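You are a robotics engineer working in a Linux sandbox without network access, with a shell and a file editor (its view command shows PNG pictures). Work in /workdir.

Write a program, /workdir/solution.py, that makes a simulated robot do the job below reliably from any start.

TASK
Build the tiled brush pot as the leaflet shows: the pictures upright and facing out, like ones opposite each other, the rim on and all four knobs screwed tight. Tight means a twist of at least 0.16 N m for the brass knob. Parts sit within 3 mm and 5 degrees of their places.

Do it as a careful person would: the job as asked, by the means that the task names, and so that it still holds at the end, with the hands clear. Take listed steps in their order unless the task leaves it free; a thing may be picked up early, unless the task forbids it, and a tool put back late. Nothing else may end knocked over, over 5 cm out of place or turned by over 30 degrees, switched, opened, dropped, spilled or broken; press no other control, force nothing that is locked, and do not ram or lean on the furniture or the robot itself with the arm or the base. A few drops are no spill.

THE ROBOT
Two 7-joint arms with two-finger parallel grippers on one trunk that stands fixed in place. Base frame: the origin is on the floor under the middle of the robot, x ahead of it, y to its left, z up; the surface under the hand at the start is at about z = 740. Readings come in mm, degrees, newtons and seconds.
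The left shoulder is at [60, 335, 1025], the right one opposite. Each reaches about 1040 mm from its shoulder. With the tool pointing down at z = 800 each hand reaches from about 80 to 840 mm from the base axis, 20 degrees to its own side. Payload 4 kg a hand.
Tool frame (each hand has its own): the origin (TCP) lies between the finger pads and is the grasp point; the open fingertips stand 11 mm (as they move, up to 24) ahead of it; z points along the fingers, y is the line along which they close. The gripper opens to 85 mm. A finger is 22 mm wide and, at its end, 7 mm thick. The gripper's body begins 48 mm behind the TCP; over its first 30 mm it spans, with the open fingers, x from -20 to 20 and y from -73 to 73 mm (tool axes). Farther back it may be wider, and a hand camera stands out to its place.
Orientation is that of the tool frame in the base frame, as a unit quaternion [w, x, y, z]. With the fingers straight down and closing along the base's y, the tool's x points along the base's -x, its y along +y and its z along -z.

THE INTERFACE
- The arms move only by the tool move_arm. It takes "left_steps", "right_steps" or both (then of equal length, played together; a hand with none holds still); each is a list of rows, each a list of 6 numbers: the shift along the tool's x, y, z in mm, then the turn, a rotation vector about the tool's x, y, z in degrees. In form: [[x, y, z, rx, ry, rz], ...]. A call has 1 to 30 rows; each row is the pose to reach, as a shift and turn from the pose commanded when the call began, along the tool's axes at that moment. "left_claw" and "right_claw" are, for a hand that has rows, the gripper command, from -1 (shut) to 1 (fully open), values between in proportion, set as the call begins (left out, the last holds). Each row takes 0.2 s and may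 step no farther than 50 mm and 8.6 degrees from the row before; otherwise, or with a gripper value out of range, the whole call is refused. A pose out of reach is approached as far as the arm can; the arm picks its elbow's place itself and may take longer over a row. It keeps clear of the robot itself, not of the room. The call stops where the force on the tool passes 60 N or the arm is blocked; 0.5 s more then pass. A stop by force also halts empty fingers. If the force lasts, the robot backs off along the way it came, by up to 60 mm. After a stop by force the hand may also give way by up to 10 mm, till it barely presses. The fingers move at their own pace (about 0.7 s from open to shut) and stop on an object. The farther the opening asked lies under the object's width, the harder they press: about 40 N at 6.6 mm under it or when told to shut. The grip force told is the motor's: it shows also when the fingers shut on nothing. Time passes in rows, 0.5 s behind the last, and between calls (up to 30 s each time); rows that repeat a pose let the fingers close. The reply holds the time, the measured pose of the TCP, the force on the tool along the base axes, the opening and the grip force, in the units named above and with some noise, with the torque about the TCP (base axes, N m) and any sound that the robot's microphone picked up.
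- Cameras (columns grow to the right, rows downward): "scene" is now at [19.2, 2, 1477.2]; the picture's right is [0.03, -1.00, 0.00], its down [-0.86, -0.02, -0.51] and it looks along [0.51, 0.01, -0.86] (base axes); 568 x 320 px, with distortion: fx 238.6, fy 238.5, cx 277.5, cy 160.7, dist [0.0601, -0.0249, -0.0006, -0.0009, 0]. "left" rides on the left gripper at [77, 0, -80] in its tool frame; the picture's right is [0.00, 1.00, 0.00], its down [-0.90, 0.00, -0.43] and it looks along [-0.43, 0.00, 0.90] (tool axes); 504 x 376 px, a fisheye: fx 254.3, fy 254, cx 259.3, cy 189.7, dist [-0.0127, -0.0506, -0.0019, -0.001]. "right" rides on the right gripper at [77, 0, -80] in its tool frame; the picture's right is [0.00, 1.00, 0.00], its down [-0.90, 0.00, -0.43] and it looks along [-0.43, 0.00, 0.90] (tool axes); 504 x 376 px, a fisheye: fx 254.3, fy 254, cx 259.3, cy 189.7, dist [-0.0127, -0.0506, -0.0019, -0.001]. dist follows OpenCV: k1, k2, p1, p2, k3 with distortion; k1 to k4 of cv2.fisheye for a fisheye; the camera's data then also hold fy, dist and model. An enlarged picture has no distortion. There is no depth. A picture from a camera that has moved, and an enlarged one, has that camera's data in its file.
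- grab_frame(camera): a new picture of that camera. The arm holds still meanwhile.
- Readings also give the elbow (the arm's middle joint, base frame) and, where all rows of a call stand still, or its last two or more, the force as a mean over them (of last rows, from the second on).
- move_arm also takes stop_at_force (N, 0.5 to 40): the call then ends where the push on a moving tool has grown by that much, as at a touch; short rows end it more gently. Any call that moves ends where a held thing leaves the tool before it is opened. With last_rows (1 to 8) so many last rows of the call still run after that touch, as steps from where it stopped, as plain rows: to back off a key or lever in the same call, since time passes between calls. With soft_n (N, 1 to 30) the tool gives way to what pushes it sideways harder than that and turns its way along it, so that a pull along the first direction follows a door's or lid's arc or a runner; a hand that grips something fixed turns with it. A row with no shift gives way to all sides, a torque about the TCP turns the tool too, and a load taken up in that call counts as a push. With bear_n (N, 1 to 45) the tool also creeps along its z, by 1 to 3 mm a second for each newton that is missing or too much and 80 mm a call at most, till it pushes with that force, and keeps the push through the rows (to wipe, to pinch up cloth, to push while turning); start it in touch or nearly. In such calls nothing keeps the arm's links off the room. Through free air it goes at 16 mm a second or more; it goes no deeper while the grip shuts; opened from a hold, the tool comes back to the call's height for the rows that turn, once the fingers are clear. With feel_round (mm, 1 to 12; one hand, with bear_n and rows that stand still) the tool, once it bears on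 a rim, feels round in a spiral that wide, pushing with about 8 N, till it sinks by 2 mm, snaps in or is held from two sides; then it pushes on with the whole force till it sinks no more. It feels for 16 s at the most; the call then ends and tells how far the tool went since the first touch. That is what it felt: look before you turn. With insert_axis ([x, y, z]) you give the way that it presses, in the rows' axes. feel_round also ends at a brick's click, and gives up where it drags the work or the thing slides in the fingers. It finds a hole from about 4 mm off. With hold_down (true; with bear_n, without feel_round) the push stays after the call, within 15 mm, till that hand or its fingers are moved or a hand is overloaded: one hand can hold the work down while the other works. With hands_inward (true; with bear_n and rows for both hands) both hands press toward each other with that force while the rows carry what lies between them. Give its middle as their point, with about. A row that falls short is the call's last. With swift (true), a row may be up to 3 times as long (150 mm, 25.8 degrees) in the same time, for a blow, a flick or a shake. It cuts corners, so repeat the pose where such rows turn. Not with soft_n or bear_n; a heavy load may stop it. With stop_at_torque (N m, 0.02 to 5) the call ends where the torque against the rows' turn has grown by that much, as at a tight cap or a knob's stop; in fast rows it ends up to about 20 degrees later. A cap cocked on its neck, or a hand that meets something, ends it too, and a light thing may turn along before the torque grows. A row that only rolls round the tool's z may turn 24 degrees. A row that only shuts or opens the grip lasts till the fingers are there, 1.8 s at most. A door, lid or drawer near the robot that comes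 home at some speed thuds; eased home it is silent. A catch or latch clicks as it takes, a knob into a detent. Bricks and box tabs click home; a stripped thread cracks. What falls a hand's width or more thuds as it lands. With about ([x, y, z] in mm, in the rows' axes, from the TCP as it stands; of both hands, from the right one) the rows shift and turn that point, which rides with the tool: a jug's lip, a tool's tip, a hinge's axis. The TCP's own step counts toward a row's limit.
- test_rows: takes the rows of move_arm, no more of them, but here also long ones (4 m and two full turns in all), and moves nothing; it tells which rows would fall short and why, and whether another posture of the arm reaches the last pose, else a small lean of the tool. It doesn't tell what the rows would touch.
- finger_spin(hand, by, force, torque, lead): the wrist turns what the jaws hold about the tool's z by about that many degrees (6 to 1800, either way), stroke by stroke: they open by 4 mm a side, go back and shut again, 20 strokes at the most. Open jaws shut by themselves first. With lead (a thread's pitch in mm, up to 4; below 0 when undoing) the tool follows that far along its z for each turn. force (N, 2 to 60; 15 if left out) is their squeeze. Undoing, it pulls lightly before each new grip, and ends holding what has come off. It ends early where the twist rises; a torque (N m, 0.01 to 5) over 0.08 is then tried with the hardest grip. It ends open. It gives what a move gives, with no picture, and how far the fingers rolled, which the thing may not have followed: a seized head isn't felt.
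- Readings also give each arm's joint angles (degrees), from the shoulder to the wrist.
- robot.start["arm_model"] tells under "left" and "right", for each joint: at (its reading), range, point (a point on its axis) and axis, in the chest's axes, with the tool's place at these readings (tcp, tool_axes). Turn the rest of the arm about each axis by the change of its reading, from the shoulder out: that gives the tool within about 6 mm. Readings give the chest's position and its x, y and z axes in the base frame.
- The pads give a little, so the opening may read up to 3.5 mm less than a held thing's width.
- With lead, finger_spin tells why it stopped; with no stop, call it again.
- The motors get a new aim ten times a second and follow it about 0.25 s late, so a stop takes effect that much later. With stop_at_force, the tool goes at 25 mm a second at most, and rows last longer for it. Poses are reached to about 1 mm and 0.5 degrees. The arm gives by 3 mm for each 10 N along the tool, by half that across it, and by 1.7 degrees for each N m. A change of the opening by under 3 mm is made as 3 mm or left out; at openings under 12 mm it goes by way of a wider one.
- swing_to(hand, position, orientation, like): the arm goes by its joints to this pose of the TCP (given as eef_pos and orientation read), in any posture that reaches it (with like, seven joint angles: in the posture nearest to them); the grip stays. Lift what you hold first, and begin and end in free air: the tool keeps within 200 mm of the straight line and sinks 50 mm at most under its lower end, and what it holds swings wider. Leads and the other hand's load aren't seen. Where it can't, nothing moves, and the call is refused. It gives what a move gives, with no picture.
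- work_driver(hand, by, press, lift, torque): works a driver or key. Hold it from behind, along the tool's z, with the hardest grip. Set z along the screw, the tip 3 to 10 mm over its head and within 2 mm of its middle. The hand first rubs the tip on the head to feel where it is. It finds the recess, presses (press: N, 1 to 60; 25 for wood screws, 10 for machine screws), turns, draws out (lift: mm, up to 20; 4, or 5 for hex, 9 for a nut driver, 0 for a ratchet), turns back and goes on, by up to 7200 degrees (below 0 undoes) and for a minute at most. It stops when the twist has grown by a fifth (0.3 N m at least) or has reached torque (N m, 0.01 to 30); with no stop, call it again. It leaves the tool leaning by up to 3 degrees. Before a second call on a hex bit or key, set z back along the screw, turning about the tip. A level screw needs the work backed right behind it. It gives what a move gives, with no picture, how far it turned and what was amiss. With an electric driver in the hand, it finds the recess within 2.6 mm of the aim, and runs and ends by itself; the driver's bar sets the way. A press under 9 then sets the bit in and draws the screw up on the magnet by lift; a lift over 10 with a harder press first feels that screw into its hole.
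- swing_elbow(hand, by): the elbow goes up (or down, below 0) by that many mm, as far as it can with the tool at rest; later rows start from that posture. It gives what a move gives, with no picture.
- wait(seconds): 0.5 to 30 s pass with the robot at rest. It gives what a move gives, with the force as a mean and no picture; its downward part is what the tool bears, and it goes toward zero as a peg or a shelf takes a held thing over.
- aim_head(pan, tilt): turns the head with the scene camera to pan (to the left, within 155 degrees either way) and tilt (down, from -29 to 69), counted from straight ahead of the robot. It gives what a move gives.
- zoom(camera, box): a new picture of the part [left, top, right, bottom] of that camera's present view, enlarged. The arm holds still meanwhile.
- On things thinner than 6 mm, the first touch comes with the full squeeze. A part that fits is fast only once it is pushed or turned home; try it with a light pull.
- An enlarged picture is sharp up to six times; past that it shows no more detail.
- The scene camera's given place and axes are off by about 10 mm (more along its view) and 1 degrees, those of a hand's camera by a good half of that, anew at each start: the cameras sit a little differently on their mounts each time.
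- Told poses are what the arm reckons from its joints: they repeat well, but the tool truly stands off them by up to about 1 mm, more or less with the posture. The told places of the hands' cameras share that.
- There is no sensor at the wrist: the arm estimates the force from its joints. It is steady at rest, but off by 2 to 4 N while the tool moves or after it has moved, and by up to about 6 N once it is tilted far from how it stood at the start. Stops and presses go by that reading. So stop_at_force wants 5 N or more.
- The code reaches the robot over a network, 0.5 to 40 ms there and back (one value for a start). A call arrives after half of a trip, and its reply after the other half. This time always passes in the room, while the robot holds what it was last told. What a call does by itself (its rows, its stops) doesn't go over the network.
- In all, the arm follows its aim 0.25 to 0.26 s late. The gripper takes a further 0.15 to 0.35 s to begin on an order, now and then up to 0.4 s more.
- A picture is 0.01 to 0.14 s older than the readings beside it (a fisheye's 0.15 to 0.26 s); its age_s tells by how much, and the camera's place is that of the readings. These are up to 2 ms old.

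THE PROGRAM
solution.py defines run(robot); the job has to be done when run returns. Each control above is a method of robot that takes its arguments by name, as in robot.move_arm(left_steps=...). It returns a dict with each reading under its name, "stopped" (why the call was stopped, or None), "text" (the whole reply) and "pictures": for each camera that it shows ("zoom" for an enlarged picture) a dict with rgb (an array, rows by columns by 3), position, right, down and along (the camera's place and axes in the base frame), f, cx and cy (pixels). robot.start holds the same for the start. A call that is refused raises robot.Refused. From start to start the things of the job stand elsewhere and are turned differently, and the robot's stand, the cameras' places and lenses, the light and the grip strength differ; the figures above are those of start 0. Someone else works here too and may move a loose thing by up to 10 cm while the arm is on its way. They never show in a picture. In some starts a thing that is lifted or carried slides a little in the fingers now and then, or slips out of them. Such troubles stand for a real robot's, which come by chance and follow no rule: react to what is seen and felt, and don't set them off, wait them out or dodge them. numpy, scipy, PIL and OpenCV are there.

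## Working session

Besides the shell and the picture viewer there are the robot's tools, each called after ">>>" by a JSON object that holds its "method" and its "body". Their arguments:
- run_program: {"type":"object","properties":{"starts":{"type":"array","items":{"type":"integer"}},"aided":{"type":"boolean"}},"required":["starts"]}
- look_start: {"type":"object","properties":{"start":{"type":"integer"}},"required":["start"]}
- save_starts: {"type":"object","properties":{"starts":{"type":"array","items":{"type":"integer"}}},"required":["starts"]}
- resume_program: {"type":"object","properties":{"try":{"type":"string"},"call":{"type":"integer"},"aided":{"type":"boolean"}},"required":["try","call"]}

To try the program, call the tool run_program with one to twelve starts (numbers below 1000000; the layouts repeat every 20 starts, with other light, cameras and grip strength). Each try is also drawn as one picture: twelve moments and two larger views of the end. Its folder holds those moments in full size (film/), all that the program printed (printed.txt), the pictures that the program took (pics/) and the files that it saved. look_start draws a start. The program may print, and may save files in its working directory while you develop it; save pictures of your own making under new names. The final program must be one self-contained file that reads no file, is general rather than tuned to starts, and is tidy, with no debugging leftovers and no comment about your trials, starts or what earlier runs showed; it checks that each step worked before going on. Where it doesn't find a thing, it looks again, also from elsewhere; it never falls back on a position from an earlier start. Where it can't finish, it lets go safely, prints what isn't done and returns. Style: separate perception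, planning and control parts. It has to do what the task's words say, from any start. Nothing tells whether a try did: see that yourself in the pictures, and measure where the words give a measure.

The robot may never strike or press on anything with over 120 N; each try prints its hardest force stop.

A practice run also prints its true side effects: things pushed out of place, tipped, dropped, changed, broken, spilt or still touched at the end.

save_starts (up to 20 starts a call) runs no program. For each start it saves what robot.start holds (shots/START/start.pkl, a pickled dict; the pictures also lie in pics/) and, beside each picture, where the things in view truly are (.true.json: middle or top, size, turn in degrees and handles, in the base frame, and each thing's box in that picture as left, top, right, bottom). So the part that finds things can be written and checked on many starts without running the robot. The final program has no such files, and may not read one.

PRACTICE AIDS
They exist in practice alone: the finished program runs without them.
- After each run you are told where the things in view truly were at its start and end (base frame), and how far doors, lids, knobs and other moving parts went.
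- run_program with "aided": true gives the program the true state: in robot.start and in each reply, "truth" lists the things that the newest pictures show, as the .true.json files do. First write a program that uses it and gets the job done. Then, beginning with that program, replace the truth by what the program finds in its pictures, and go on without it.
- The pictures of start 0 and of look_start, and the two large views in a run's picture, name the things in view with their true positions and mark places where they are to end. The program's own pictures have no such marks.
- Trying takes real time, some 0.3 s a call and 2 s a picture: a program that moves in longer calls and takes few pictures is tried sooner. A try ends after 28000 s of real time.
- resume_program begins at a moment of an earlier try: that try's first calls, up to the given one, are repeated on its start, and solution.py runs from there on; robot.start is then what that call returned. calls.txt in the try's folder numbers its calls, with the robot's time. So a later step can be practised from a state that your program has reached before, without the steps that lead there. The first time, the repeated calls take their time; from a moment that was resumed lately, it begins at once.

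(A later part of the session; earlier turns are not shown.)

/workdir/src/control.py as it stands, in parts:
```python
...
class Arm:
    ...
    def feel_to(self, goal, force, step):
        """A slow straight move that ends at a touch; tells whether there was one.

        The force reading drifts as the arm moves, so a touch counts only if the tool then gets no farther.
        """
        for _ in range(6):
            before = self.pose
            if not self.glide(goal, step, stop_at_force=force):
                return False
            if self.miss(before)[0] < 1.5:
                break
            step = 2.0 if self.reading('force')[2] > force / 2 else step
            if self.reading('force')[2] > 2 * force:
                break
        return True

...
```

View /workdir/v/d.png

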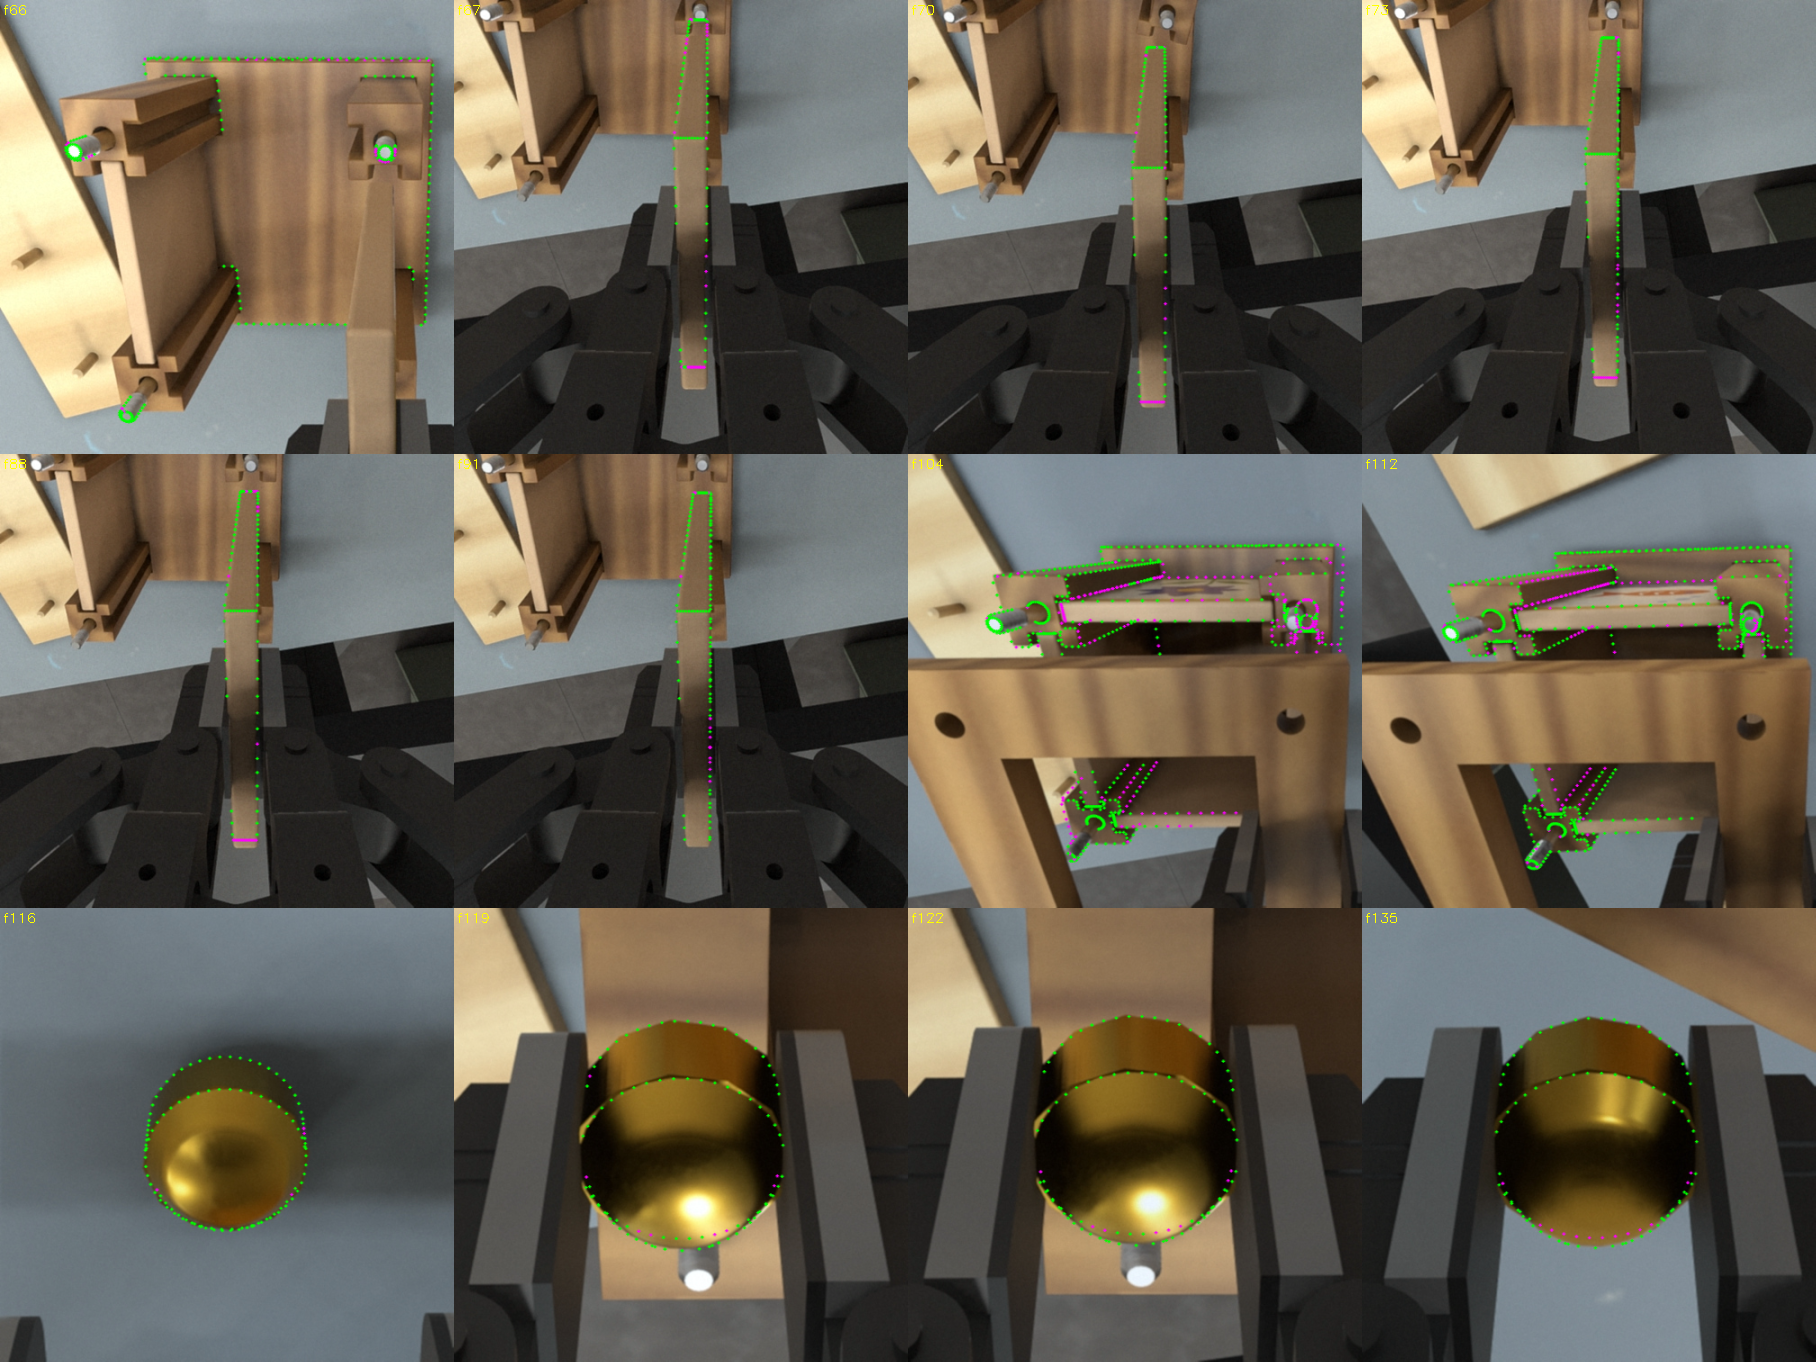

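```bash
cd /workdir; L=runs/012_start0/log.txt; awk -F'[][|]' '$2>=595 && $2<=752' $L | cut -c1-200 | sed 's/       / /; s/stop_at_force/saf/; s/ F \[[^]]*\]//; s/\(_claw.: -\?[0-9]\.[0-9]\)[0-9]*/\1/' | grep -v 'homed' | awk '/> screw/{p=1} p' | head -75; echo; grep -n 'spin\|finger\|PRINT\|> screw\|< lower\|> pick' $L | awk -F'[][|]' '$2>=752' | cut -c1-190 | head -60
```

```text
[724|946] > screw 
[725|947] move_a l 3 {} [487.6 -25.2 929.4] w 38.1 j [ 23  43 -30  69  18  73 108] 
[726|951] move_a l 17 {} [486.2 -24.6 941.8] w 38.1 j [39 36  0 73  0 67 -2] 
[727|955] move_a l 19 {} [486.6 -23.7 954.5] w 38.1 j [  55   38   29   71  -18   74 -109] 
[728|955]   fit#142 follow_pot basex11 v115x1 s0.36 n625 d[ 0.9  0.2 -0.1] r[-0.  -0.  -0.4] vs truth [-0.3 -0.2  0.5] yaw -89.8
[728|955]   fit#143 follow_pot basex1 v115x1 s0.37 n114 d[-0.4 -0.1 -0. ] r[ 0.  -0.  -0.1] vs truth [-0.7 -0.3  0.4] yaw -89.9
[729|955]   fit#144 screw knobx1 v116x1 s0.44 n108 d[-0.  -1.9  1.3] r[-0.1  0.1  1. ] vs truth [-0.5 -2.3  0.2] yaw 59.2
[730|957] move_a l 3 {} [485.3 -24.4 914.4] w 38.1 j [  55   40   28   75  -19   68 -109] 
[731|958] move_a l 3 {} [485.4 -24.4 899.7] w 38.1 j [  55   41   28   76  -20   66 -108] 
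[732|959] move_a l 1 {'left_claw': -1.0} [485.5 -24.4 899.7] w 21.5 j [  55   41   28   76  -20   66 -108] 
[733|964] move_a l 23 {'stop_at_torque': 0.3} [485.4 -24.3 898.8] w 21.1 j [ 20  45 -36  74  27  68 120] 
[734|965] move_a l 1 {'left_claw': -0.2} [485.4 -24.4 898.9] w 31.8 j [ 20  45 -36  74  27  68 120] 
[735|970] move_a l 23 {} [486.2 -23.7 899.3] w 31.8 j [  55   42   29   76  -21   66 -108] 
[736|972] move_a l 1 {'left_claw': -1.0} [485.8 -23.8 899.6] w 20.7 j [  55   41   29   76  -21   66 -108] 
[737|977] move_a l 24 {'stop_at_torque': 0.3} [484.9 -24.4 898.2] w 20.4 j [ 20  46 -37  74  28  68 120] 
[738|978] move_a l 1 {'left_claw': -0.2} [485.8 -24.3 897.4] w 32.6 j [ 20  46 -37  74  28  68 120] 
[739|984] move_a l 24 {} [485.4 -24.4 898.2] w 32.6 j [  55   41   28   76  -20   66 -108] 
[740|985] move_a l 1 {'left_claw': -1.0} [485.5 -24.3 898.2] w 20.7 j [  55   41   28   76  -20   66 -108] 
[741|989] move_a l 23 {'stop_at_torque': 0.3} [485.5 -24.5 897.7] w 20.7 j [ 31  41 -14  75  10  64  40] STOP
[741|989]    ! move_arm ['stopped in row 17 (left hand): the torque grew by the amount asked; the commanded pose is now the measured one']
[742|990] move_a l 1 {'left_claw': -0.2} [485.6 -24.4 897.7] w 32.6 j [ 31  41 -14  75  10  64  40] 
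[743|994] move_a l 16 {} [485.4 -24.6 897.1] w 32.6 j [  54   41   27   77  -19   65 -109] 
[744|1004] finger l 0 {'by': 140, 'torque': 0.06, 'lead': 1.0} [485.6 -24.1 896.8] w 31.8 j [ 33  41 -11  75   8  64  10] 
[744|1004]    ! finger_spin ['fingers rolled: 140.0', 'strokes: 2']
[745|1014] finger l 0 {'by': 140, 'torque': 0.06, 'lead': 1.0} [485.8 -24.4 896.3] w 31.8 j [ 17  48 -45  74  34  70 132] 
[745|1014]    ! finger_spin ['fingers rolled: 140.0', 'strokes: 2']
[746|1030] finger l 0 {'by': 140, 'torque': 0.06, 'lead': 1.0} [485.6 -24.4 895.9] w 32.6 j [ 15  49 -49  75  37  71 150] 
[746|1030]    ! finger_spin ['fingers rolled: 140.0', 'strokes: 2']
[747|1056] finger l 0 {'by': 140, 'torque': 0.06, 'lead': 1.0} [485.7 -23.9 896.2] w 33.3 j [ 26  42 -25  75  19  65  62] 
[747|1056]    ! finger_spin ['fingers rolled: 140.0', 'strokes: 3']
[748|1073] finger l 0 {'by': 140, 'torque': 0.06, 'lead': 1.0} [485.8 -24.2 896.1] w 32.6 j [ 23  44 -30  75  22  66  80] 
[748|1073]    ! finger_spin ['fingers rolled: 140.0', 'strokes: 3']
[749|1092] finger l 0 {'by': 140, 'torque': 0.06, 'lead': 1.0} [484.9 -24.7 895.5] w 32.6 j [ 21  44 -35  76  26  66  97] 
[749|1092]    ! finger_spin ['fingers rolled: 140.0', 'strokes: 3']
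[750|1109] finger l 0 {'by': 140, 'torque': 0.06, 'lead': 1.0} [485.4 -24.4 895.1] w 31.1 j [ 19  46 -39  76  29  67 115] 
[750|1109]    ! finger_spin ['fingers rolled: 140.0', 'strokes: 2']
[751|1127] finger l 0 {'by': 140, 'torque': 0.06, 'lead': 1.0} [486.  -24.2 895.3] w 32.6 j [ 17  47 -44  75  33  69 133] 
[751|1127]    ! finger_spin ['fingers rolled: 140.0', 'strokes: 2']
[751|1127] PRINT Looking again: the knob does not come tight.
[751|1127] > take_stock 
[752|1128] move_a l 6 {} [ 485.5  -24.5 1084.7] w 32.6 j [ 21  40 -46  50  28  97 140] 

1011:[769|1151] > screw 
1031:[786|1200]       finger r 0 {'by': 140, 'torque': 0.06, 'lead': 1.0} [484.8 -25.6 898.3] F [ 0.3 -3.2  0.9] w 32.6 j [ 37  36   3  83  -2  60 143] STOP
1032:[786|1200]    ! finger_spin ['fingers rolled: 0.0', 'strokes: 2', 'stopped: the twist at the wrist rose to the torque asked for']
1033:[787|1214]       finger r 0 {'by': 40, 'torque': 0.28, 'lead': 1.0} [483.6 -27.2 898.6] F [-0.4 -2.2  0.3] w 32.6 j [30 36 -9 83  6 59 97] 
1034:[787|1214]    ! finger_spin ['fingers rolled: 40.0', 'strokes: 2']
1040:[789|1217] > pick ('right', 'knob', array([ 493.4, -432.2,  740.3]), 3, 'tilt', 0)
1098:[835|1272] < lower True
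1103:[836|1273] > screw 
1117:[847|1303]       finger r 0 {'by': 140, 'torque': 0.06, 'lead': 1.0} [394.1   1.6 898.7] F [ 0.9 -1.4  0. ] w 31.4 j [40 30 -5 94  3 55 -2] 
1118:[847|1303]    ! finger_spin ['fingers rolled: 140.0', 'strokes: 2']
1119:[848|1313]       finger r 0 {'by': 140, 'torque': 0.06, 'lead': 1.0} [394.2   1.3 898.7] F [ 0.6 -2.  -0.1] w 31.4 j [  61   31   25   95  -15   56 -125] 
1120:[848|1313]    ! finger_spin ['fingers rolled: 140.0', 'strokes: 2']
1121:[849|1331]       finger r 0 {'by': 140, 'torque': 0.06, 'lead': 1.0} [394.2   1.2 898.8] F [-0.3 -1.2 -0.4] w 31.1 j [  64   32   29   95  -18   57 -142] 
1122:[849|1331]    ! finger_spin ['fingers rolled: 140.0', 'strokes: 2']
1123:[850|1347]       finger r 0 {'by': 140, 'torque': 0.06, 'lead': 1.0} [394.3   1.6 897.1] F [-1.1 -1.5 -0.7] w 32.6 j [  72   35   43   96  -27   59 -154] 
1124:[850|1347]    ! finger_spin ['fingers rolled: 140.0', 'strokes: 2']
1125:[851|1365]       finger r 0 {'by': 140, 'torque': 0.06, 'lead': 1.0} [393.4   1.4 896.5] F [-0.9 -2.6  0.2] w 32.6 j [  74   35   46   96  -28   60 -172] 
1126:[851|1365]    ! finger_spin ['fingers rolled: 140.0', 'strokes: 2']
1127:[852|1390]       finger r 0 {'by': 140, 'torque': 0.06, 'lead': 1.0} [393.4   1.  896.3] F [-0.8 -3.1 -1.1] w 31.1 j [  72   35   43   96  -26   59 -134] 
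1128:[852|1390]    ! finger_spin ['fingers rolled: 140.0', 'strokes: 3']
1129:[853|1407]       finger r 0 {'by': 140, 'torque': 0.06, 'lead': 1.0} [393.4   1.1 896. ] F [ 0.2 -3.1  0.3] w 31.1 j [  73   35   44   96  -27   59 -154] 
1130:[853|1407]    ! finger_spin ['fingers rolled: 140.0', 'strokes: 2']
1131:[854|1426]       finger r 0 {'by': 140, 'torque': 0.06, 'lead': 1.0} [393.9   1.3 896. ] F [-0.7 -3.6  0.4] w 32.6 j [  74   36   47   96  -28   60 -172] 
1132:[854|1426]    ! finger_spin ['fingers rolled: 140.0', 'strokes: 2']
1133:[854|1426] PRINT Looking again: the knob does not come tight.
1154:[873|1456] > screw 
1182:[898|1539]       finger l 0 {'by': 140, 'torque': 0.06, 'lead': 1.0} [393.9   2.1 897.6] F [-1.5 -0.6  1.5] w 32.9 j [  56   30   18   96  -11   55 -111] STOP
1183:[898|1539]    ! finger_spin ['fingers rolled: 1.0', 'strokes: 2', 'stopped: the twist at the wrist rose to the torque asked for']
1184:[899|1552]       finger l 0 {'by': 40, 'torque': 0.28, 'lead': 1.0} [393.3   2.6 897.5] F [-3.2  2.2  0.3] w 33.7 j [ 52  30  12  95  -7  54 -92] STOP
1185:[899|1552]    ! finger_spin ['fingers rolled: 21.0', 'strokes: 2', 'stopped: the twist at the wrist rose to the torque asked for']
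1191:[901|1555] > pick ('left', 'knob', array([ 332.8, -307.2,  740.3]), 2, 'tilt', 15)
1204:[911|1573] PRINT Looking again: the pot is not where it was.
1226:[931|1613] PRINT Looking again: the pot is not where it was.
1290:[985|1693] < lower False
1342:[1027|1734] < lower False
1403:[1078|1784] < lower False
1405:[1079|1784] PRINT Looking again: the knob does not go into its seat.
```

```bash
cd /workdir; L=runs/012_start1/log.txt; awk -F'[][|]' '$2>=243 && $2<=286' $L | cut -c1-190 | sed 's/       / /; s/stop_at_force/saf/; s/ F \[[^]]*\]//' ; grep 'check_load\|< lower' $L | cut -c1-150
```

```text
[243|361] move_a r 1 {'right_claw': -0.2941176470588235} [515.8 -77.9 848.9] w 29.9 j [ 27  40  -2  86   1  54 -10] 
[244|362] move_a r 6 {} [516.5 -77.8 902.8] w 29.9 j [ 27  36  -2  81   1  62 -10] 
[245|362]   fit#72 mount tilex1 v57x1 s0.87 n42 d[0.5 0.4 0. ] r[-0.  -0.   0.1] vs truth [ 0.7  0.7 -0.5] yaw -0.3
[245|362] < mount 
[245|362] < do_step 
[245|362] > do_step ('rim', None, [0])
[245|362] > pick ('left', 'rim', array([534.4, 300.6, 740.2]), 0, 'tilt', 0)
[246|365] move_a l 1 {'left_claw': 0.12941176470588234} [ 331.6  520.7 1085.1] w 48.2 j [-14   2  22  97  -1  80 146] 
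[247|366] move_a r 6 {} [ 515.4  -78.7 1085. ] w 29.9 j [27 30 -2 58  1 92 -9] 
[248|370] move_a r 14 {} [ 330.5 -520.1 1082.8] w 29.9 j [-69   4 -35  95   2  80 142] 
[249|373] move_a l 12 {} [487.4 308.5 834.7] w 48.2 j [ 10  31  10 107  -8  40 105] 
[250|373]   fit#73 locate rimx1 v58x1 s0.78 n286 d[ 0.4  0.2 -0.1] r[-0.   0.  -0.1] vs truth [-0.2 -0.2  0. ] yaw -179.6
[251|374] move_a l 1 {} [488.  309.6 819.3] w 48.2 j [  9  33   9 107  -9  39 106] 
[252|377] move_a l 12 {'saf': 8.0} [488.9 309.7 764.1] w 48.2 j [  8  40   7 110  -9  30 107] 
[253|378] move_a l 1 {'left_claw': -1.0} [488.9 309.7 764.3] w 24.8 j [  8  40   7 110  -9  30 107] 
[254|380] move_a l 4 {} [488.9 309.9 789.1] w 24.8 j [  8  37   8 109  -8  33 106] 
[254|380] < pick True
[254|380] > mount 
[255|381] move_a l 5 {} [488.3 309.6 934.8] w 24.8 j [ 11  22  11 100  -5  57 103] 
[256|384] move_a l 11 {} [533.  -68.6 932.5] w 24.8 j [ 38  47  -4  54   3  77 118] 
[257|385] move_a l 3 {} [533.6 -68.4 919.3] w 24.8 j [ 37  48  -4  55   3  75 118] 
[258|385]   fit#74 follow_pot basex9 v59x1 s0.25 n686 d[-1.  -0.7 -0.2] r[-0.   0.  -0.1] vs truth [-0.8  0.2  0.9] yaw -0.5
[258|385] PRINT Looking again: the pot is not where it was.
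[258|385] > take_stock 
[259|389] move_a l 15 {} [ 452.1  380.  1087. ] w 24.8 j [ -5  11   2  86   0  82 161] 
[261|391] move_a l 8 {} [ 620.4  330.  1084.7] w 24.8 j [  0  36   2  48  -1  95 161] 
[263|394] move_a l 10 {} [ 600.3   60.4 1085.1] w 24.8 j [ 25  45  -3  31   2 103 159] 
[265|395] move_a l 7 {} [ 440.9   59.8 1084.3] w 0.0 j [ 30  21  -6  72   2  85 158] STOP
[265|395]    ! move_arm ['heard: thud', 'stopped in row 7 (left hand): the held thing left the tool; the commanded pose is now the measured one']
[265|395] PRINT Looking again: the rim slipped out of the fingers.
[265|395] > take_stock 
[266|398] move_a l 11 {} [ 450.   380.2 1084.9] w 0.0 j [  0  11   9  87  -1  82 162] 
[268|400] move_a l 8 {} [ 620.   329.7 1084.6] w 0.0 j [  3  36   8  48  -5  95 163] 
[270|403] move_a l 10 {} [ 600.9   60.3 1084.3] w 0.0 j [ 26  45   1  30  -1 103 161] 
[272|405] move_a l 7 {} [ 439.7   60.8 1084.4] w 0.0 j [ 33  21  -3  73   1  85 159] 
[274|408] move_a l 13 {} [ 329.9  519.7 1084.4] w 0.0 j [ -7   2  29  97  -1  80 147] 
[275|410] move_a r 9 {} [ 450.2 -379.6 1084.6] w 29.9 j [-43  17 -49  85  12  83 147] 
[277|412] move_a r 8 {} [ 619.8 -329.9 1084.9] w 29.9 j [-16  41 -43  47  27  98 145] 
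[279|415] move_a r 10 {} [ 598.7  -60.4 1085.4] w 29.9 j [ 15  49 -45  31  34 105 148] 
[281|417] move_a r 7 {} [ 440.   -60.4 1085.7] w 29.9 j [  4  29 -54  71  23  89 141] 
[282|417]   fit#75 follow_pot basex9 v63x8 s0.40 n6870 d[-0.9 -0.6 -0.1] r[-0.   0.  -0.2] 
[282|417]   fit#76 follow_pot basex1 v63x8 s0.38 n1712 d[-0.  -0.2 -0.2] r[-0.   0.   0.2] 
[282|417]   fit#77 take_stock standx1 v63x8 s0.57 n1117 d[ 0.6  0.9 -0.2] r[-0.  -0.  -0.5] 
[282|417]   fit#78 take_stock rackx1 v63x8 s0.69 n967 d[-0.   1.  -0.4] r[ 0.  -0.  -0.1] 
[282|417]   fit#79 take_stock rimx1 v63x8 s0.30 n2039 d[0.9 1.3 0.8] r[-0.  -0.  -0.4] 
[282|417]   fit#80 take_stock knobx1 v63x8 s0.40 n622 d[-1.7  1.8  0.8] r[-0.   0.  -0.2] 
[282|417]   fit#81 take_stock knobx1 v63x8 s0.45 n290 d[ 3.7 -2.1  0.1] r[0.  0.  0.2] 
[282|417]   fit#82 take_stock knobx1 v63x8 s0.58 n220 d[ 2.3 -1.3 -0.1] r[ 0.   0.  -0.1] 
[282|417]   fit#83 take_stock knobx1 v63x8 s0.61 n536 d[ 3.3 -2.7  0.1] r[ 0.   0.  -0.1] 
[282|417] < take_stock 
[282|417] > do_step ('rim', None, [0])
[282|417] > pick ('right', 'rim', array([398.9, -40.7, 740.8]), 0, 'tilt', 0)
[283|425] move_a r 1 {'right_claw': 0.12941176470588234} [ 440.2  -60.4 1085.7] w 47.9 j [  4  29 -54  71  23  89 141] 
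[284|428] move_a r 14 {} [378.6 -84.5 834.9] w 47.9 j [ 12  35 -36 110  29  43  89] 
[285|428]   fit#84 locate rimx1 v71x1 s0.18 n277 d[ 2.2 -0.   0.2] r[0.  0.  0.4] vs truth [ 2.1  0.3 -7. ] yaw -90.0
[285|428] PRINT Looking again: the rim is not where it was.
[285|428] > take_stock 
[286|431] move_a r 13 {} [ 449.6 -381.2 1084.9] w 47.9 j [-41  15 -44  85  10  82 149] 
[66|108]   fit#33 check_load postx1 v28x1 s0.68 n125 d[ 0.1  1.6 -0.6] r[-0.2  0.1 -0.1] vs truth [-0.2  1.1 -0.4] yaw 0.2
[73|122] < lower True
[88|140]   fit#39 check_load postx1 v32x1 s0.59 n183 d[ 0.1  1.7 -0.3] r[-0.5  0.1 -0.1] vs truth [ 0.1  1.2 -0.1] yaw 0.3
[94|153] < lower True
[110|172]   fit#45 check_load postx1 v36x1 s0.58 n189 d[0.1 0.7 0.4] r[-0.4  0.   0. ] vs truth [0.1 1.2 0.8] yaw 0.3
[119|187] < lower True
[135|205]   fit#51 check_load postx1 v40x1 s0.59 n121 d[ 0.7 -0.5 -0.3] r[0.  0.4 0.1] vs truth [ 0.7 -0.1 -0.3] yaw -0.1
[142|219] < lower True
[159|241]   fit#56 check_load tilex1 v44x1 s0.41 n99 d[0.4 1.5 0.7] r[-1.  -0.2  0. ] vs truth [ 0.3  1.  -0.1] yaw -0.2
[167|256] < lower True
[183|276]   fit#61 check_load tilex1 v48x1 s0.70 n99 d[ 0.6 -0.   0.6] r[0.9 0.4 0.3] vs truth [ 0.8  0.3 -1. ] yaw -0.2
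[191|289] < lower True
[208|313]   fit#66 check_load tilex1 v52x1 s0.65 n96 d[1.3 1.5 0.9] r[0.2 0.2 0. ] vs truth [ 0.1  0.4 -0.5] yaw -0.4
[217|328] < lower True
[233|346]   fit#71 check_load tilex1 v56x1 s0.61 n94 d[-0.3  0.5  0.4] r[ 0.4 -0.7 -0.2] vs truth [-0.5  0.2 -0.5] yaw 0.3
[242|360] < lower True
```

```bash
cd /workdir; L=runs/012_start0/log.txt; awk -F'[][|]' '$2>=899 && $2<=990' $L | cut -c1-170 | sed 's/       / /; s/stop_at_force/saf/; s/ j \[.*\]//' | grep -v 'homed\|take_stock\|108[0-9]\.' | head -90; tail -8 $L | cut -c1-170;  echo; awk -F'[][|]' '$2>=769 && $2<=790' $L | cut -c1-170 | sed 's/       / /; s/ F \[[^]]*\]//'; awk -F'[][|]' '$2>=712 && $2<=724' $L | cut -c1-170
```

```text
[899|1552] finger l 0 {'by': 40, 'torque': 0.28, 'lead': 1.0} [393.3   2.6 897.5] F [-3.2  2.2  0.3] w 33.7 STOP
[899|1552]    ! finger_spin ['fingers rolled: 21.0', 'strokes: 2', 'stopped: the twist at the wrist rose to the torque asked for']
[900|1553] move_a l 1 {'left_claw': -0.10588235294117643} [393.3   2.6 897.5] F [-3.3  2.3  0.4] w 38.5 
[901|1555] move_a l 6 {} [392.9   2.6 952.5] F [-3.   0.2  0.2] w 38.5 
[901|1555] < screw 
[901|1555] < do_step 
[901|1555] > do_step ('knob', None, [1, 2])
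[901|1555] > pick ('left', 'knob', array([ 332.8, -307.2,  740.3]), 2, 'tilt', 15)
[902|1561] move_a l 25 {} [ 333.2 -306.4  821.6] F [-1.3  2.9  0.5] w 38.5 
[903|1561]   fit#171 locate knobx1 v142x1 s0.41 n102 d[1.3 2.3 0.1] r[ 0. -0. -0.] vs truth [0.1 2.1 0.3] yaw 30.0
[904|1562] move_a l 1 {} [ 333.7 -304.3  808.2] F [-2.3  0.3 -0.1] w 38.5 
[905|1564] move_a l 10 {'saf': 8.0} [ 334.4 -303.1  766.7] F [-2.6  1.8 -0.2] w 38.5 
[906|1566] move_a l 1 {'left_claw': -1.0} [ 334.4 -303.2  767.1] F [-2.8  2.3  0.6] w 20.7 
[907|1567] move_a l 3 {} [ 334.5 -303.3  786.7] F [-3.1  0.9  0.3] w 20.7 
[907|1567] < pick True
[907|1567] > mount 
[908|1569] move_a l 5 {} [ 333.9 -302.5  942.2] F [-3.2  1.8 -0.4] w 20.7 
[909|1572] move_a l 11 {} [408.8 105.9 943.4] F [-1.7  1.2 -1.4] w 20.7 
[910|1573] move_a l 3 {} [409.  104.7 927.7] F [-1.3  2.1 -0.8] w 20.7 
[911|1573]   fit#172 follow_pot basex12 v143x1 s0.13 n837 d[ 4.5 -2.7  0.3] r[-0.  -0.  -6.4] vs truth [-0.5 -0.2  0.9] yaw -89.9
[911|1573] PRINT Looking again: the pot is not where it was.
[928|1597]   fit#173 follow_pot basex12 v144x8 s0.32 n4392 d[ 4.2 -2.6 -0.1] r[-0.  -0.  -6.3] 
[928|1597]   fit#174 follow_pot basex1 v144x8 s0.19 n996 d[-0.8 -1.3  0. ] r[-0.  -0.   0.3] 
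[928|1597] > do_step ('knob', None, [1, 2])
[928|1597] > mount 
[930|1613] move_a l 26 {} [503.1  33.7 928.8] F [-2.9  0.4 -0.2] w 20.7 
[931|1613]   fit#178 follow_pot basex12 v152x1 s0.05 n387 d[ 2.5  1.9 -1.1] r[ 0.   0.  -0.3] vs truth [ 1.7  1.8 -0.7] yaw -90.1
[931|1613] PRINT Looking again: the pot is not where it was.
[932|1617] move_a l 15 {} [ 477.2  207.7 1006.8] F [-1.5  1.  -0.8] w 20.7 
[949|1641]   fit#179 follow_pot basex12 v153x8 s0.19 n4062 d[-0.3 -2.3 -0.1] r[ 0.   0.  -0.9] 
[949|1641] > do_step ('knob', None, [1, 2])
[949|1641] > mount 
[951|1657] move_a l 26 {} [502.5  33.4 925.6] F [-2.5 -0.5 -0.4] w 20.7 
[952|1657]   fit#183 follow_pot basex12 v161x1 s0.37 n502 d[1.  0.4 0.1] r[ 0.  -0.   0.1] vs truth [-0.   0.4  0.6] yaw -89.9
[952|1657]   fit#184 follow_pot basex1 v161x1 s0.36 n165 d[0.  0.2 0.1] r[ 0.  -0.   0.2] vs truth [0.  0.6 0.7] yaw -89.8
[953|1657]   fit#185 check_load knobx1 v162x1 s0.47 n80 d[0.5 0.9 1.6] r[ 0.4 -0.2  0.1] vs truth [-0.  -0.3  1.4] yaw 31.1
[954|1658] move_a l 1 {} [513.4  49.8 926.8] F [0.5 0.1 0. ] w 20.7 
[954|1658] > lower 
[955|1660] move_a l 3 {} [512.8  49.5 906.8] F [-0.5  0.8  1.1] w 20.4 
[956|1662] move_a l 6 {'saf': 6.0} [512.5  48.9 902. ] F [-1.8 -1.3  2.1] w 20.7 STOP
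[957|1663] move_a l 4 {'saf': 6.0} [512.6  49.  902. ] F [-3.  -0.2  1.6] w 20.7 STOP
[958|1664] move_a l 1 {} [513.9  49.6 909.4] F [-1.6  2.   1.1] w 20.7 
[959|1664] move_a l 1 {} [511.7  50.5 905.4] F [-1.3  4.   2.7] w 20.7 
[960|1665] move_a l 1 {} [511.4  50.6 903.3] F [0.1 3.3 0.4] w 20.7 
[961|1666] move_a l 1 {} [511.6  49.5 907.4] F [-2.6  1.5 -1.3] w 20.7 
[962|1668] move_a l 7 {'saf': 6.0} [512.2  50.3 902. ] F [-1.6  1.5  0.8] w 20.7 STOP
[963|1669] move_a l 5 {'saf': 6.0} [512.2  50.3 902. ] F [-2.3  3.8  1.3] w 20.7 STOP
[964|1671] move_a l 1 {} [511.1  48.9 906.1] F [-1.7 -0.5  0. ] w 20.7 
[965|1672] move_a l 1 {} [514.   48.9 906.9] F [-2.9 -1.   0.4] w 20.4 
[966|1674] move_a l 7 {'saf': 6.0} [514.  49. 906.] F [-3.5 -0.8  1.4] w 20.7 STOP
[967|1674] move_a l 1 {} [513.8  49.3 911.4] F [-1.9 -1.2  0.9] w 20.7 
[968|1675] move_a l 1 {} [512.9  47.8 909.4] F [-1.5  0.7  1.1] w 20.7 
[969|1676] move_a l 1 {} [512.1  48.4 910.9] F [-1.4  0.2  1.5] w 20.7 
[970|1678] move_a l 7 {'saf': 6.0} [512.4  48.7 905.7] F [-0.8  2.3  1.2] w 20.4 STOP
[971|1679] move_a l 4 {'saf': 6.0} [513.   49.7 902. ] F [0.4 2.6 3.5] w 20.7 
[972|1680] move_a l 5 {'saf': 6.0} [513.   49.7 902. ] F [-0.4  2.7  0.9] w 20.7 STOP
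[973|1681] move_a l 1 {} [511.9  47.9 907.4] F [ 0.6  1.3 -0.8] w 20.7 
[974|1682] move_a l 1 {} [513.2  50.6 906. ] F [-0.6 -2.1  1.7] w 20.7 
[975|1683] move_a l 6 {'saf': 6.0} [513.3  50.8 906.1] F [-1.1 -1.1  1.4] w 20.7 STOP
[976|1684] move_a l 1 {} [513.1  51.5 911.2] F [-1.8  0.2 -0.9] w 20.7 
[977|1684] move_a l 1 {} [511.3  50.2 909.7] F [-2.4  0.8 -0.7] w 20.7 
[978|1686] move_a l 6 {'saf': 6.0} [511.1  49.7 905.9] F [-1.8  1.2  1.3] w 20.7 STOP
[979|1687] move_a l 4 {'saf': 6.0} [511.1  49.6 905.9] F [-1.  1.  2.] w 20.7 STOP
[980|1688] move_a l 1 {} [511.4  50.1 910.9] F [-1.7  0.  -0.7] w 20.7 
[981|1689] move_a l 1 {} [514.5  49.7 909.7] F [-3.4 -0.3 -0.7] w 20.7 
[982|1689] move_a l 1 {} [514.9  48.4 910. ] F [-3.3 -0.4 -1. ] w 20.7 
[983|1691] move_a l 7 {'saf': 6.0} [514.6  48.3 906.2] F [-2.7  0.5  0.7] w 20.7 STOP
[984|1692] move_a l 5 {'saf': 6.0} [514.5  48.5 906.2] F [-1.7  0.6  0.8] w 20.7 STOP
[985|1693] move_a l 1 {} [514.7  48.2 910.4] F [-0.2  0.4 -0.6] w 20.7 
[985|1693] < lower False
[986|1694] move_a l 3 {} [512.9  49.4 926.5] F [-1.7  0.1 -2. ] w 20.7 
[987|1696] move_a l 3 {} [501.8  32.2 926.6] F [-0.2  1.  -0.4] w 20.7 
[988|1696]   fit#186 follow_pot basex12 v163x1 s0.38 n490 d[0.7 0.5 0.2] r[-0.  -0.   0.1] vs truth [0.8 0.1 0.9] yaw -89.7
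[988|1696]   fit#187 follow_pot basex1 v163x1 s0.38 n164 d[-0.   0.1  0.1] r[ 0. -0.  0.] vs truth [0.7 0.2 1. ] yaw -89.6
[989|1696]   fit#188 check_load knobx1 v164x1 s0.46 n80 d[-0.2 -0.   0.2] r[ 0.7 -0.4  0. ] vs truth [-0.9 -0.5  1.6] yaw 32.1
[990|1697] move_a l 3 {} [514.   51.4 926. ] F [-2.9  0.1  0.6] w 20.7 
[990|1697] > lower 
[1075|1780]    homed [0.4 0.3 0.6] ang [-0.1  0.3  0.3]
[1076|1781]       move_a l 7 {'stop_at_force': 6.0} [526.5  55.5 914.7] F [ 0.1  2.5 -3.2] w 20.7 j [ 51  39  26  78  -5  64 -86] STOP
[1077|1783]       move_a l 6 {'stop_at_force': 6.0} [527.3  55.9 914. ] F [-0.1  1.7 -1.9] w 20.7 j [ 51  39  26  78  -5  64 -86] STOP
[1078|1784]       move_a l 1 {} [524.4  54.4 916.7] F [-2.6 -0.8 -7.9] w 20.7 j [ 51  39  26  78  -5  64 -86] 
[1078|1784] < lower False
[1079|1784]       move_a l 1 {} [522.2  56.7 930.6] F [-3.4 -0.5 -8.5] w 20.7 j [ 51  37  26  78  -4  65 -85] 
[1079|1784] PRINT Looking again: the knob does not go into its seat.
[1080|1790]       move_a l 24 {} [ 330.   519.9 1083.3] F [-0.5 -0.6 -8.1] w 20.7 j [-28   2   6  96   0  80 145] 

[769|1151]   fit#145 follow_pot basex11 v117x8 s0.40 n4419 d[-0.3 -0.1  0.1] r[-0.  0. -0.] 
[769|1151]   fit#146 follow_pot basex1 v117x8 s0.44 n1413 d[-0.1 -0.1  0.2] r[-0.  -0.   0.1] 
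[769|1151]   fit#147 take_stock standx1 v117x8 s0.57 n1122 d[-0.8  0.6 -0.2] r[-0.  -0.  -0.5] 
[769|1151]   fit#148 take_stock rackx1 v117x8 s0.60 n1174 d[-0.1 -0.6 -0.2] r[ 0.  -0.   0.2] 
[769|1151]   fit#149 take_stock knobx1 v117x8 s0.53 n501 d[1.  0.9 0.3] r[0.  0.  0.1] 
[769|1151]   fit#150 take_stock knobx1 v117x8 s0.59 n610 d[1.3 2.4 0.3] r[0.  0.  0.1] 
[769|1151]   fit#151 take_stock knobx1 v117x8 s0.57 n478 d[ 3.4 -2.2  0.3] r[0. 0. 0.] 
[769|1151] < take_stock 
[769|1151] > do_step ('twist', None, [0])
[769|1151] > screw 
[770|1158] move_a r 3 {} [ 439.8  -59.8 1115.1] w 30.0 j [ 36  21   1  67   0  91 161] 
[771|1159] move_a r 1 {'right_claw': -0.10588235294117643} [ 439.8  -59.8 1115.1] w 38.1 j [ 36  21   1  67   0  91 161] 
[772|1162] move_a r 10 {} [485.2 -24.4 955. ] w 38.1 j [ 38  33   5  77  -2  69 143] 
[773|1162]   fit#152 follow_pot basex11 v125x1 s0.51 n657 d[ 0.2  0.9 -0.5] r[ 0.  -0.   0.2] vs truth [-0.9  0.4  0.2] yaw -89.5
[773|1162]   fit#153 follow_pot basex1 v125x1 s0.47 n114 d[-0.2 -0.1  0. ] r[ 0. -0.  0.] vs truth [-1.1  0.3  0.3] yaw -89.5
[774|1162]   fit#154 screw knobx1 v126x1 s0.47 n104 d[ 0.1  0.1 -0.9] r[ 0.1 -0.2  3.2] vs truth [-0.6  1.5  2.9] yaw 79.7
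[775|1164] move_a r 4 {} [485.3 -23.5 914.2] w 38.1 j [ 38  35   4  82  -2  62 143] 
[776|1165] move_a r 3 {} [485.7 -23.2 899.7] w 38.1 j [ 38  36   4  82  -2  61 142] 
[777|1165] move_a r 1 {} [485.1 -23.5 899.4] w 38.1 j [ 38  36   4  83  -2  60 142] 
[777|1165]    homed [-0.2  0.1 -0.1] ang [-0.1 -0.2  0.1]
[778|1167] move_a r 1 {'right_claw': -1.0} [485.1 -24.6 899.4] w 21.5 j [ 38  36   4  83  -2  60 142] 
[779|1174] move_a r 24 {'stop_at_torque': 0.3} [486.4 -24.5 898.8] w 21.5 j [ 70  51  68  84 -48  76 -86] 
[780|1175] move_a r 1 {'right_claw': -0.24705882352941178} [485.  -22.2 899.1] w 32.6 j [ 70  51  68  84 -48  76 -86] 
[781|1180] move_a r 23 {} [485.6 -24.8 898. ] w 32.6 j [ 38  36   4  83  -3  60 143] 
[782|1181] move_a r 1 {'right_claw': -1.0} [485.8 -24.1 898.8] w 21.8 j [ 38  36   4  83  -3  60 143] 
[783|1184] move_a r 24 {'stop_at_torque': 0.3} [485.5 -24.3 898.5] w 20.7 j [ 55  39  34  84 -23  63  39] STOP
[783|1184]    ! move_arm ['stopped in row 12 (right hand): the torque grew by the amount asked; the commanded pose is now the measured one']
[784|1186] move_a r 1 {'right_claw': -0.24705882352941178} [485.5 -24.4 898.5] w 31.4 j [ 55  39  34  84 -23  63  40] 
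[785|1188] move_a r 11 {} [486.2 -23.7 898.3] w 31.4 j [ 38  36   4  83  -2  60 143] 
[786|1200] finger r 0 {'by': 140, 'torque': 0.06, 'lead': 1.0} [484.8 -25.6 898.3] w 32.6 j [ 37  36   3  83  -2  60 143] STOP
[786|1200]    ! finger_spin ['fingers rolled: 0.0', 'strokes: 2', 'stopped: the twist at the wrist rose to the torque asked for']
[787|1214] finger r 0 {'by': 40, 'torque': 0.28, 'lead': 1.0} [483.6 -27.2 898.6] w 32.6 j [30 36 -9 83  6 59 97] 
[787|1214]    ! finger_spin ['fingers rolled: 40.0', 'strokes: 2']
[788|1215] move_a r 1 {'right_claw': -0.10588235294117643} [483.6 -27.2 898.7] w 38.5 j [30 36 -9 83  6 59 97] 
[789|1217] move_a r 6 {} [483.4 -26.1 954. ] w 38.5 j [ 29  33 -10  78   5  68  97] 
[789|1217] < screw 
[789|1217] < do_step 
[789|1217] > do_step ('knob', None, [1, 2, 3])
[789|1217] > pick ('right', 'knob', array([ 493.4, -432.2,  740.3]), 3, 'tilt', 0)
[790|1224] move_a r 19 {} [ 491.3 -433.3  820.7] w 38.5 j [  0  35  20 105 -17  41  49] 
[712|933]       move_a l 7 {'stop_at_force': 6.0} [484.7 -23.3 903.2] F [-2.9  0.9  1.7] w 21.1 j [ 22  44 -29  73  19  68 109] STOP
[713|934]       move_a l 4 {'stop_at_force': 6.0} [484.8 -23.4 903.2] F [-2.2  1.2  1.8] w 21.1 j [ 23  44 -29  72  19  69 109] STOP
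[714|935]       move_a l 1 {} [485.1 -23.3 908.7] F [-3.2  1.   1. ] w 21.1 j [ 22  44 -30  72  18  70 109] 
[715|935]       move_a l 1 {} [482.3 -25.5 907. ] F [-2.6  2.1 -1.1] w 21.1 j [ 23  44 -29  72  19  69 108] 
[716|936]       move_a l 1 {} [483.6 -24.2 906.7] F [-2.3  0.9 -0.2] w 21.1 j [ 23  44 -30  72  18  69 109] 
[717|937]       move_a l 1 {} [483.4 -25.  907.3] F [-2.7  0.5 -1.3] w 21.1 j [ 22  44 -30  73  19  68 108] 
[717|937]    homed [ 0.5 -0.   0.1] ang [-0.3 -0.3  0.1]
[718|938]       move_a l 7 {'stop_at_force': 6.0} [482.7 -25.6 903.5] F [-1.   1.5 -0.3] w 21.1 j [ 23  44 -29  73  19  69 109] STOP
[719|940]       move_a l 5 {'stop_at_force': 6.0} [483.2 -25.6 903.5] F [-0.5  1.2  0.2] w 21.1 j [ 23  44 -29  72  19  69 108] STOP
[720|941]       move_a l 1 {} [482.6 -25.7 908.3] F [-0.5  0.9  0.1] w 21.1 j [ 23  44 -30  72  18  69 108] 
[721|941]       move_a l 1 {} [486.1 -24.1 906.9] F [-2.1 -0.2  0.4] w 21.1 j [ 22  44 -29  73  18  68 107] 
[721|941]    homed [-0.3 -0.2 -0.6] ang [-0.3 -0.3 -0. ]
[722|943]       move_a l 6 {'stop_at_force': 6.0} [487.5 -23.7 899.1] F [1.7 0.9 1.7] w 21.1 j [ 23  45 -29  72  19  68 107] 
[723|944]       move_a l 4 {'stop_at_force': 6.0} [487.5 -23.7 899.1] F [-1.   3.4 -0.1] w 21.1 j [ 23  45 -29  72  19  68 107] STOP
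[723|944] < lower True
[724|946]       move_a l 1 {'left_claw': -0.10588235294117643} [487.9 -25.  898.9] F [-1.6  0.6 -1.2] w 38.1 j [ 23  45 -29  72  19  69 107] 
[724|946] < mount 
[724|946] < do_step 
[724|946] > do_step ('twist', None, [0])
[724|946] > screw 
```

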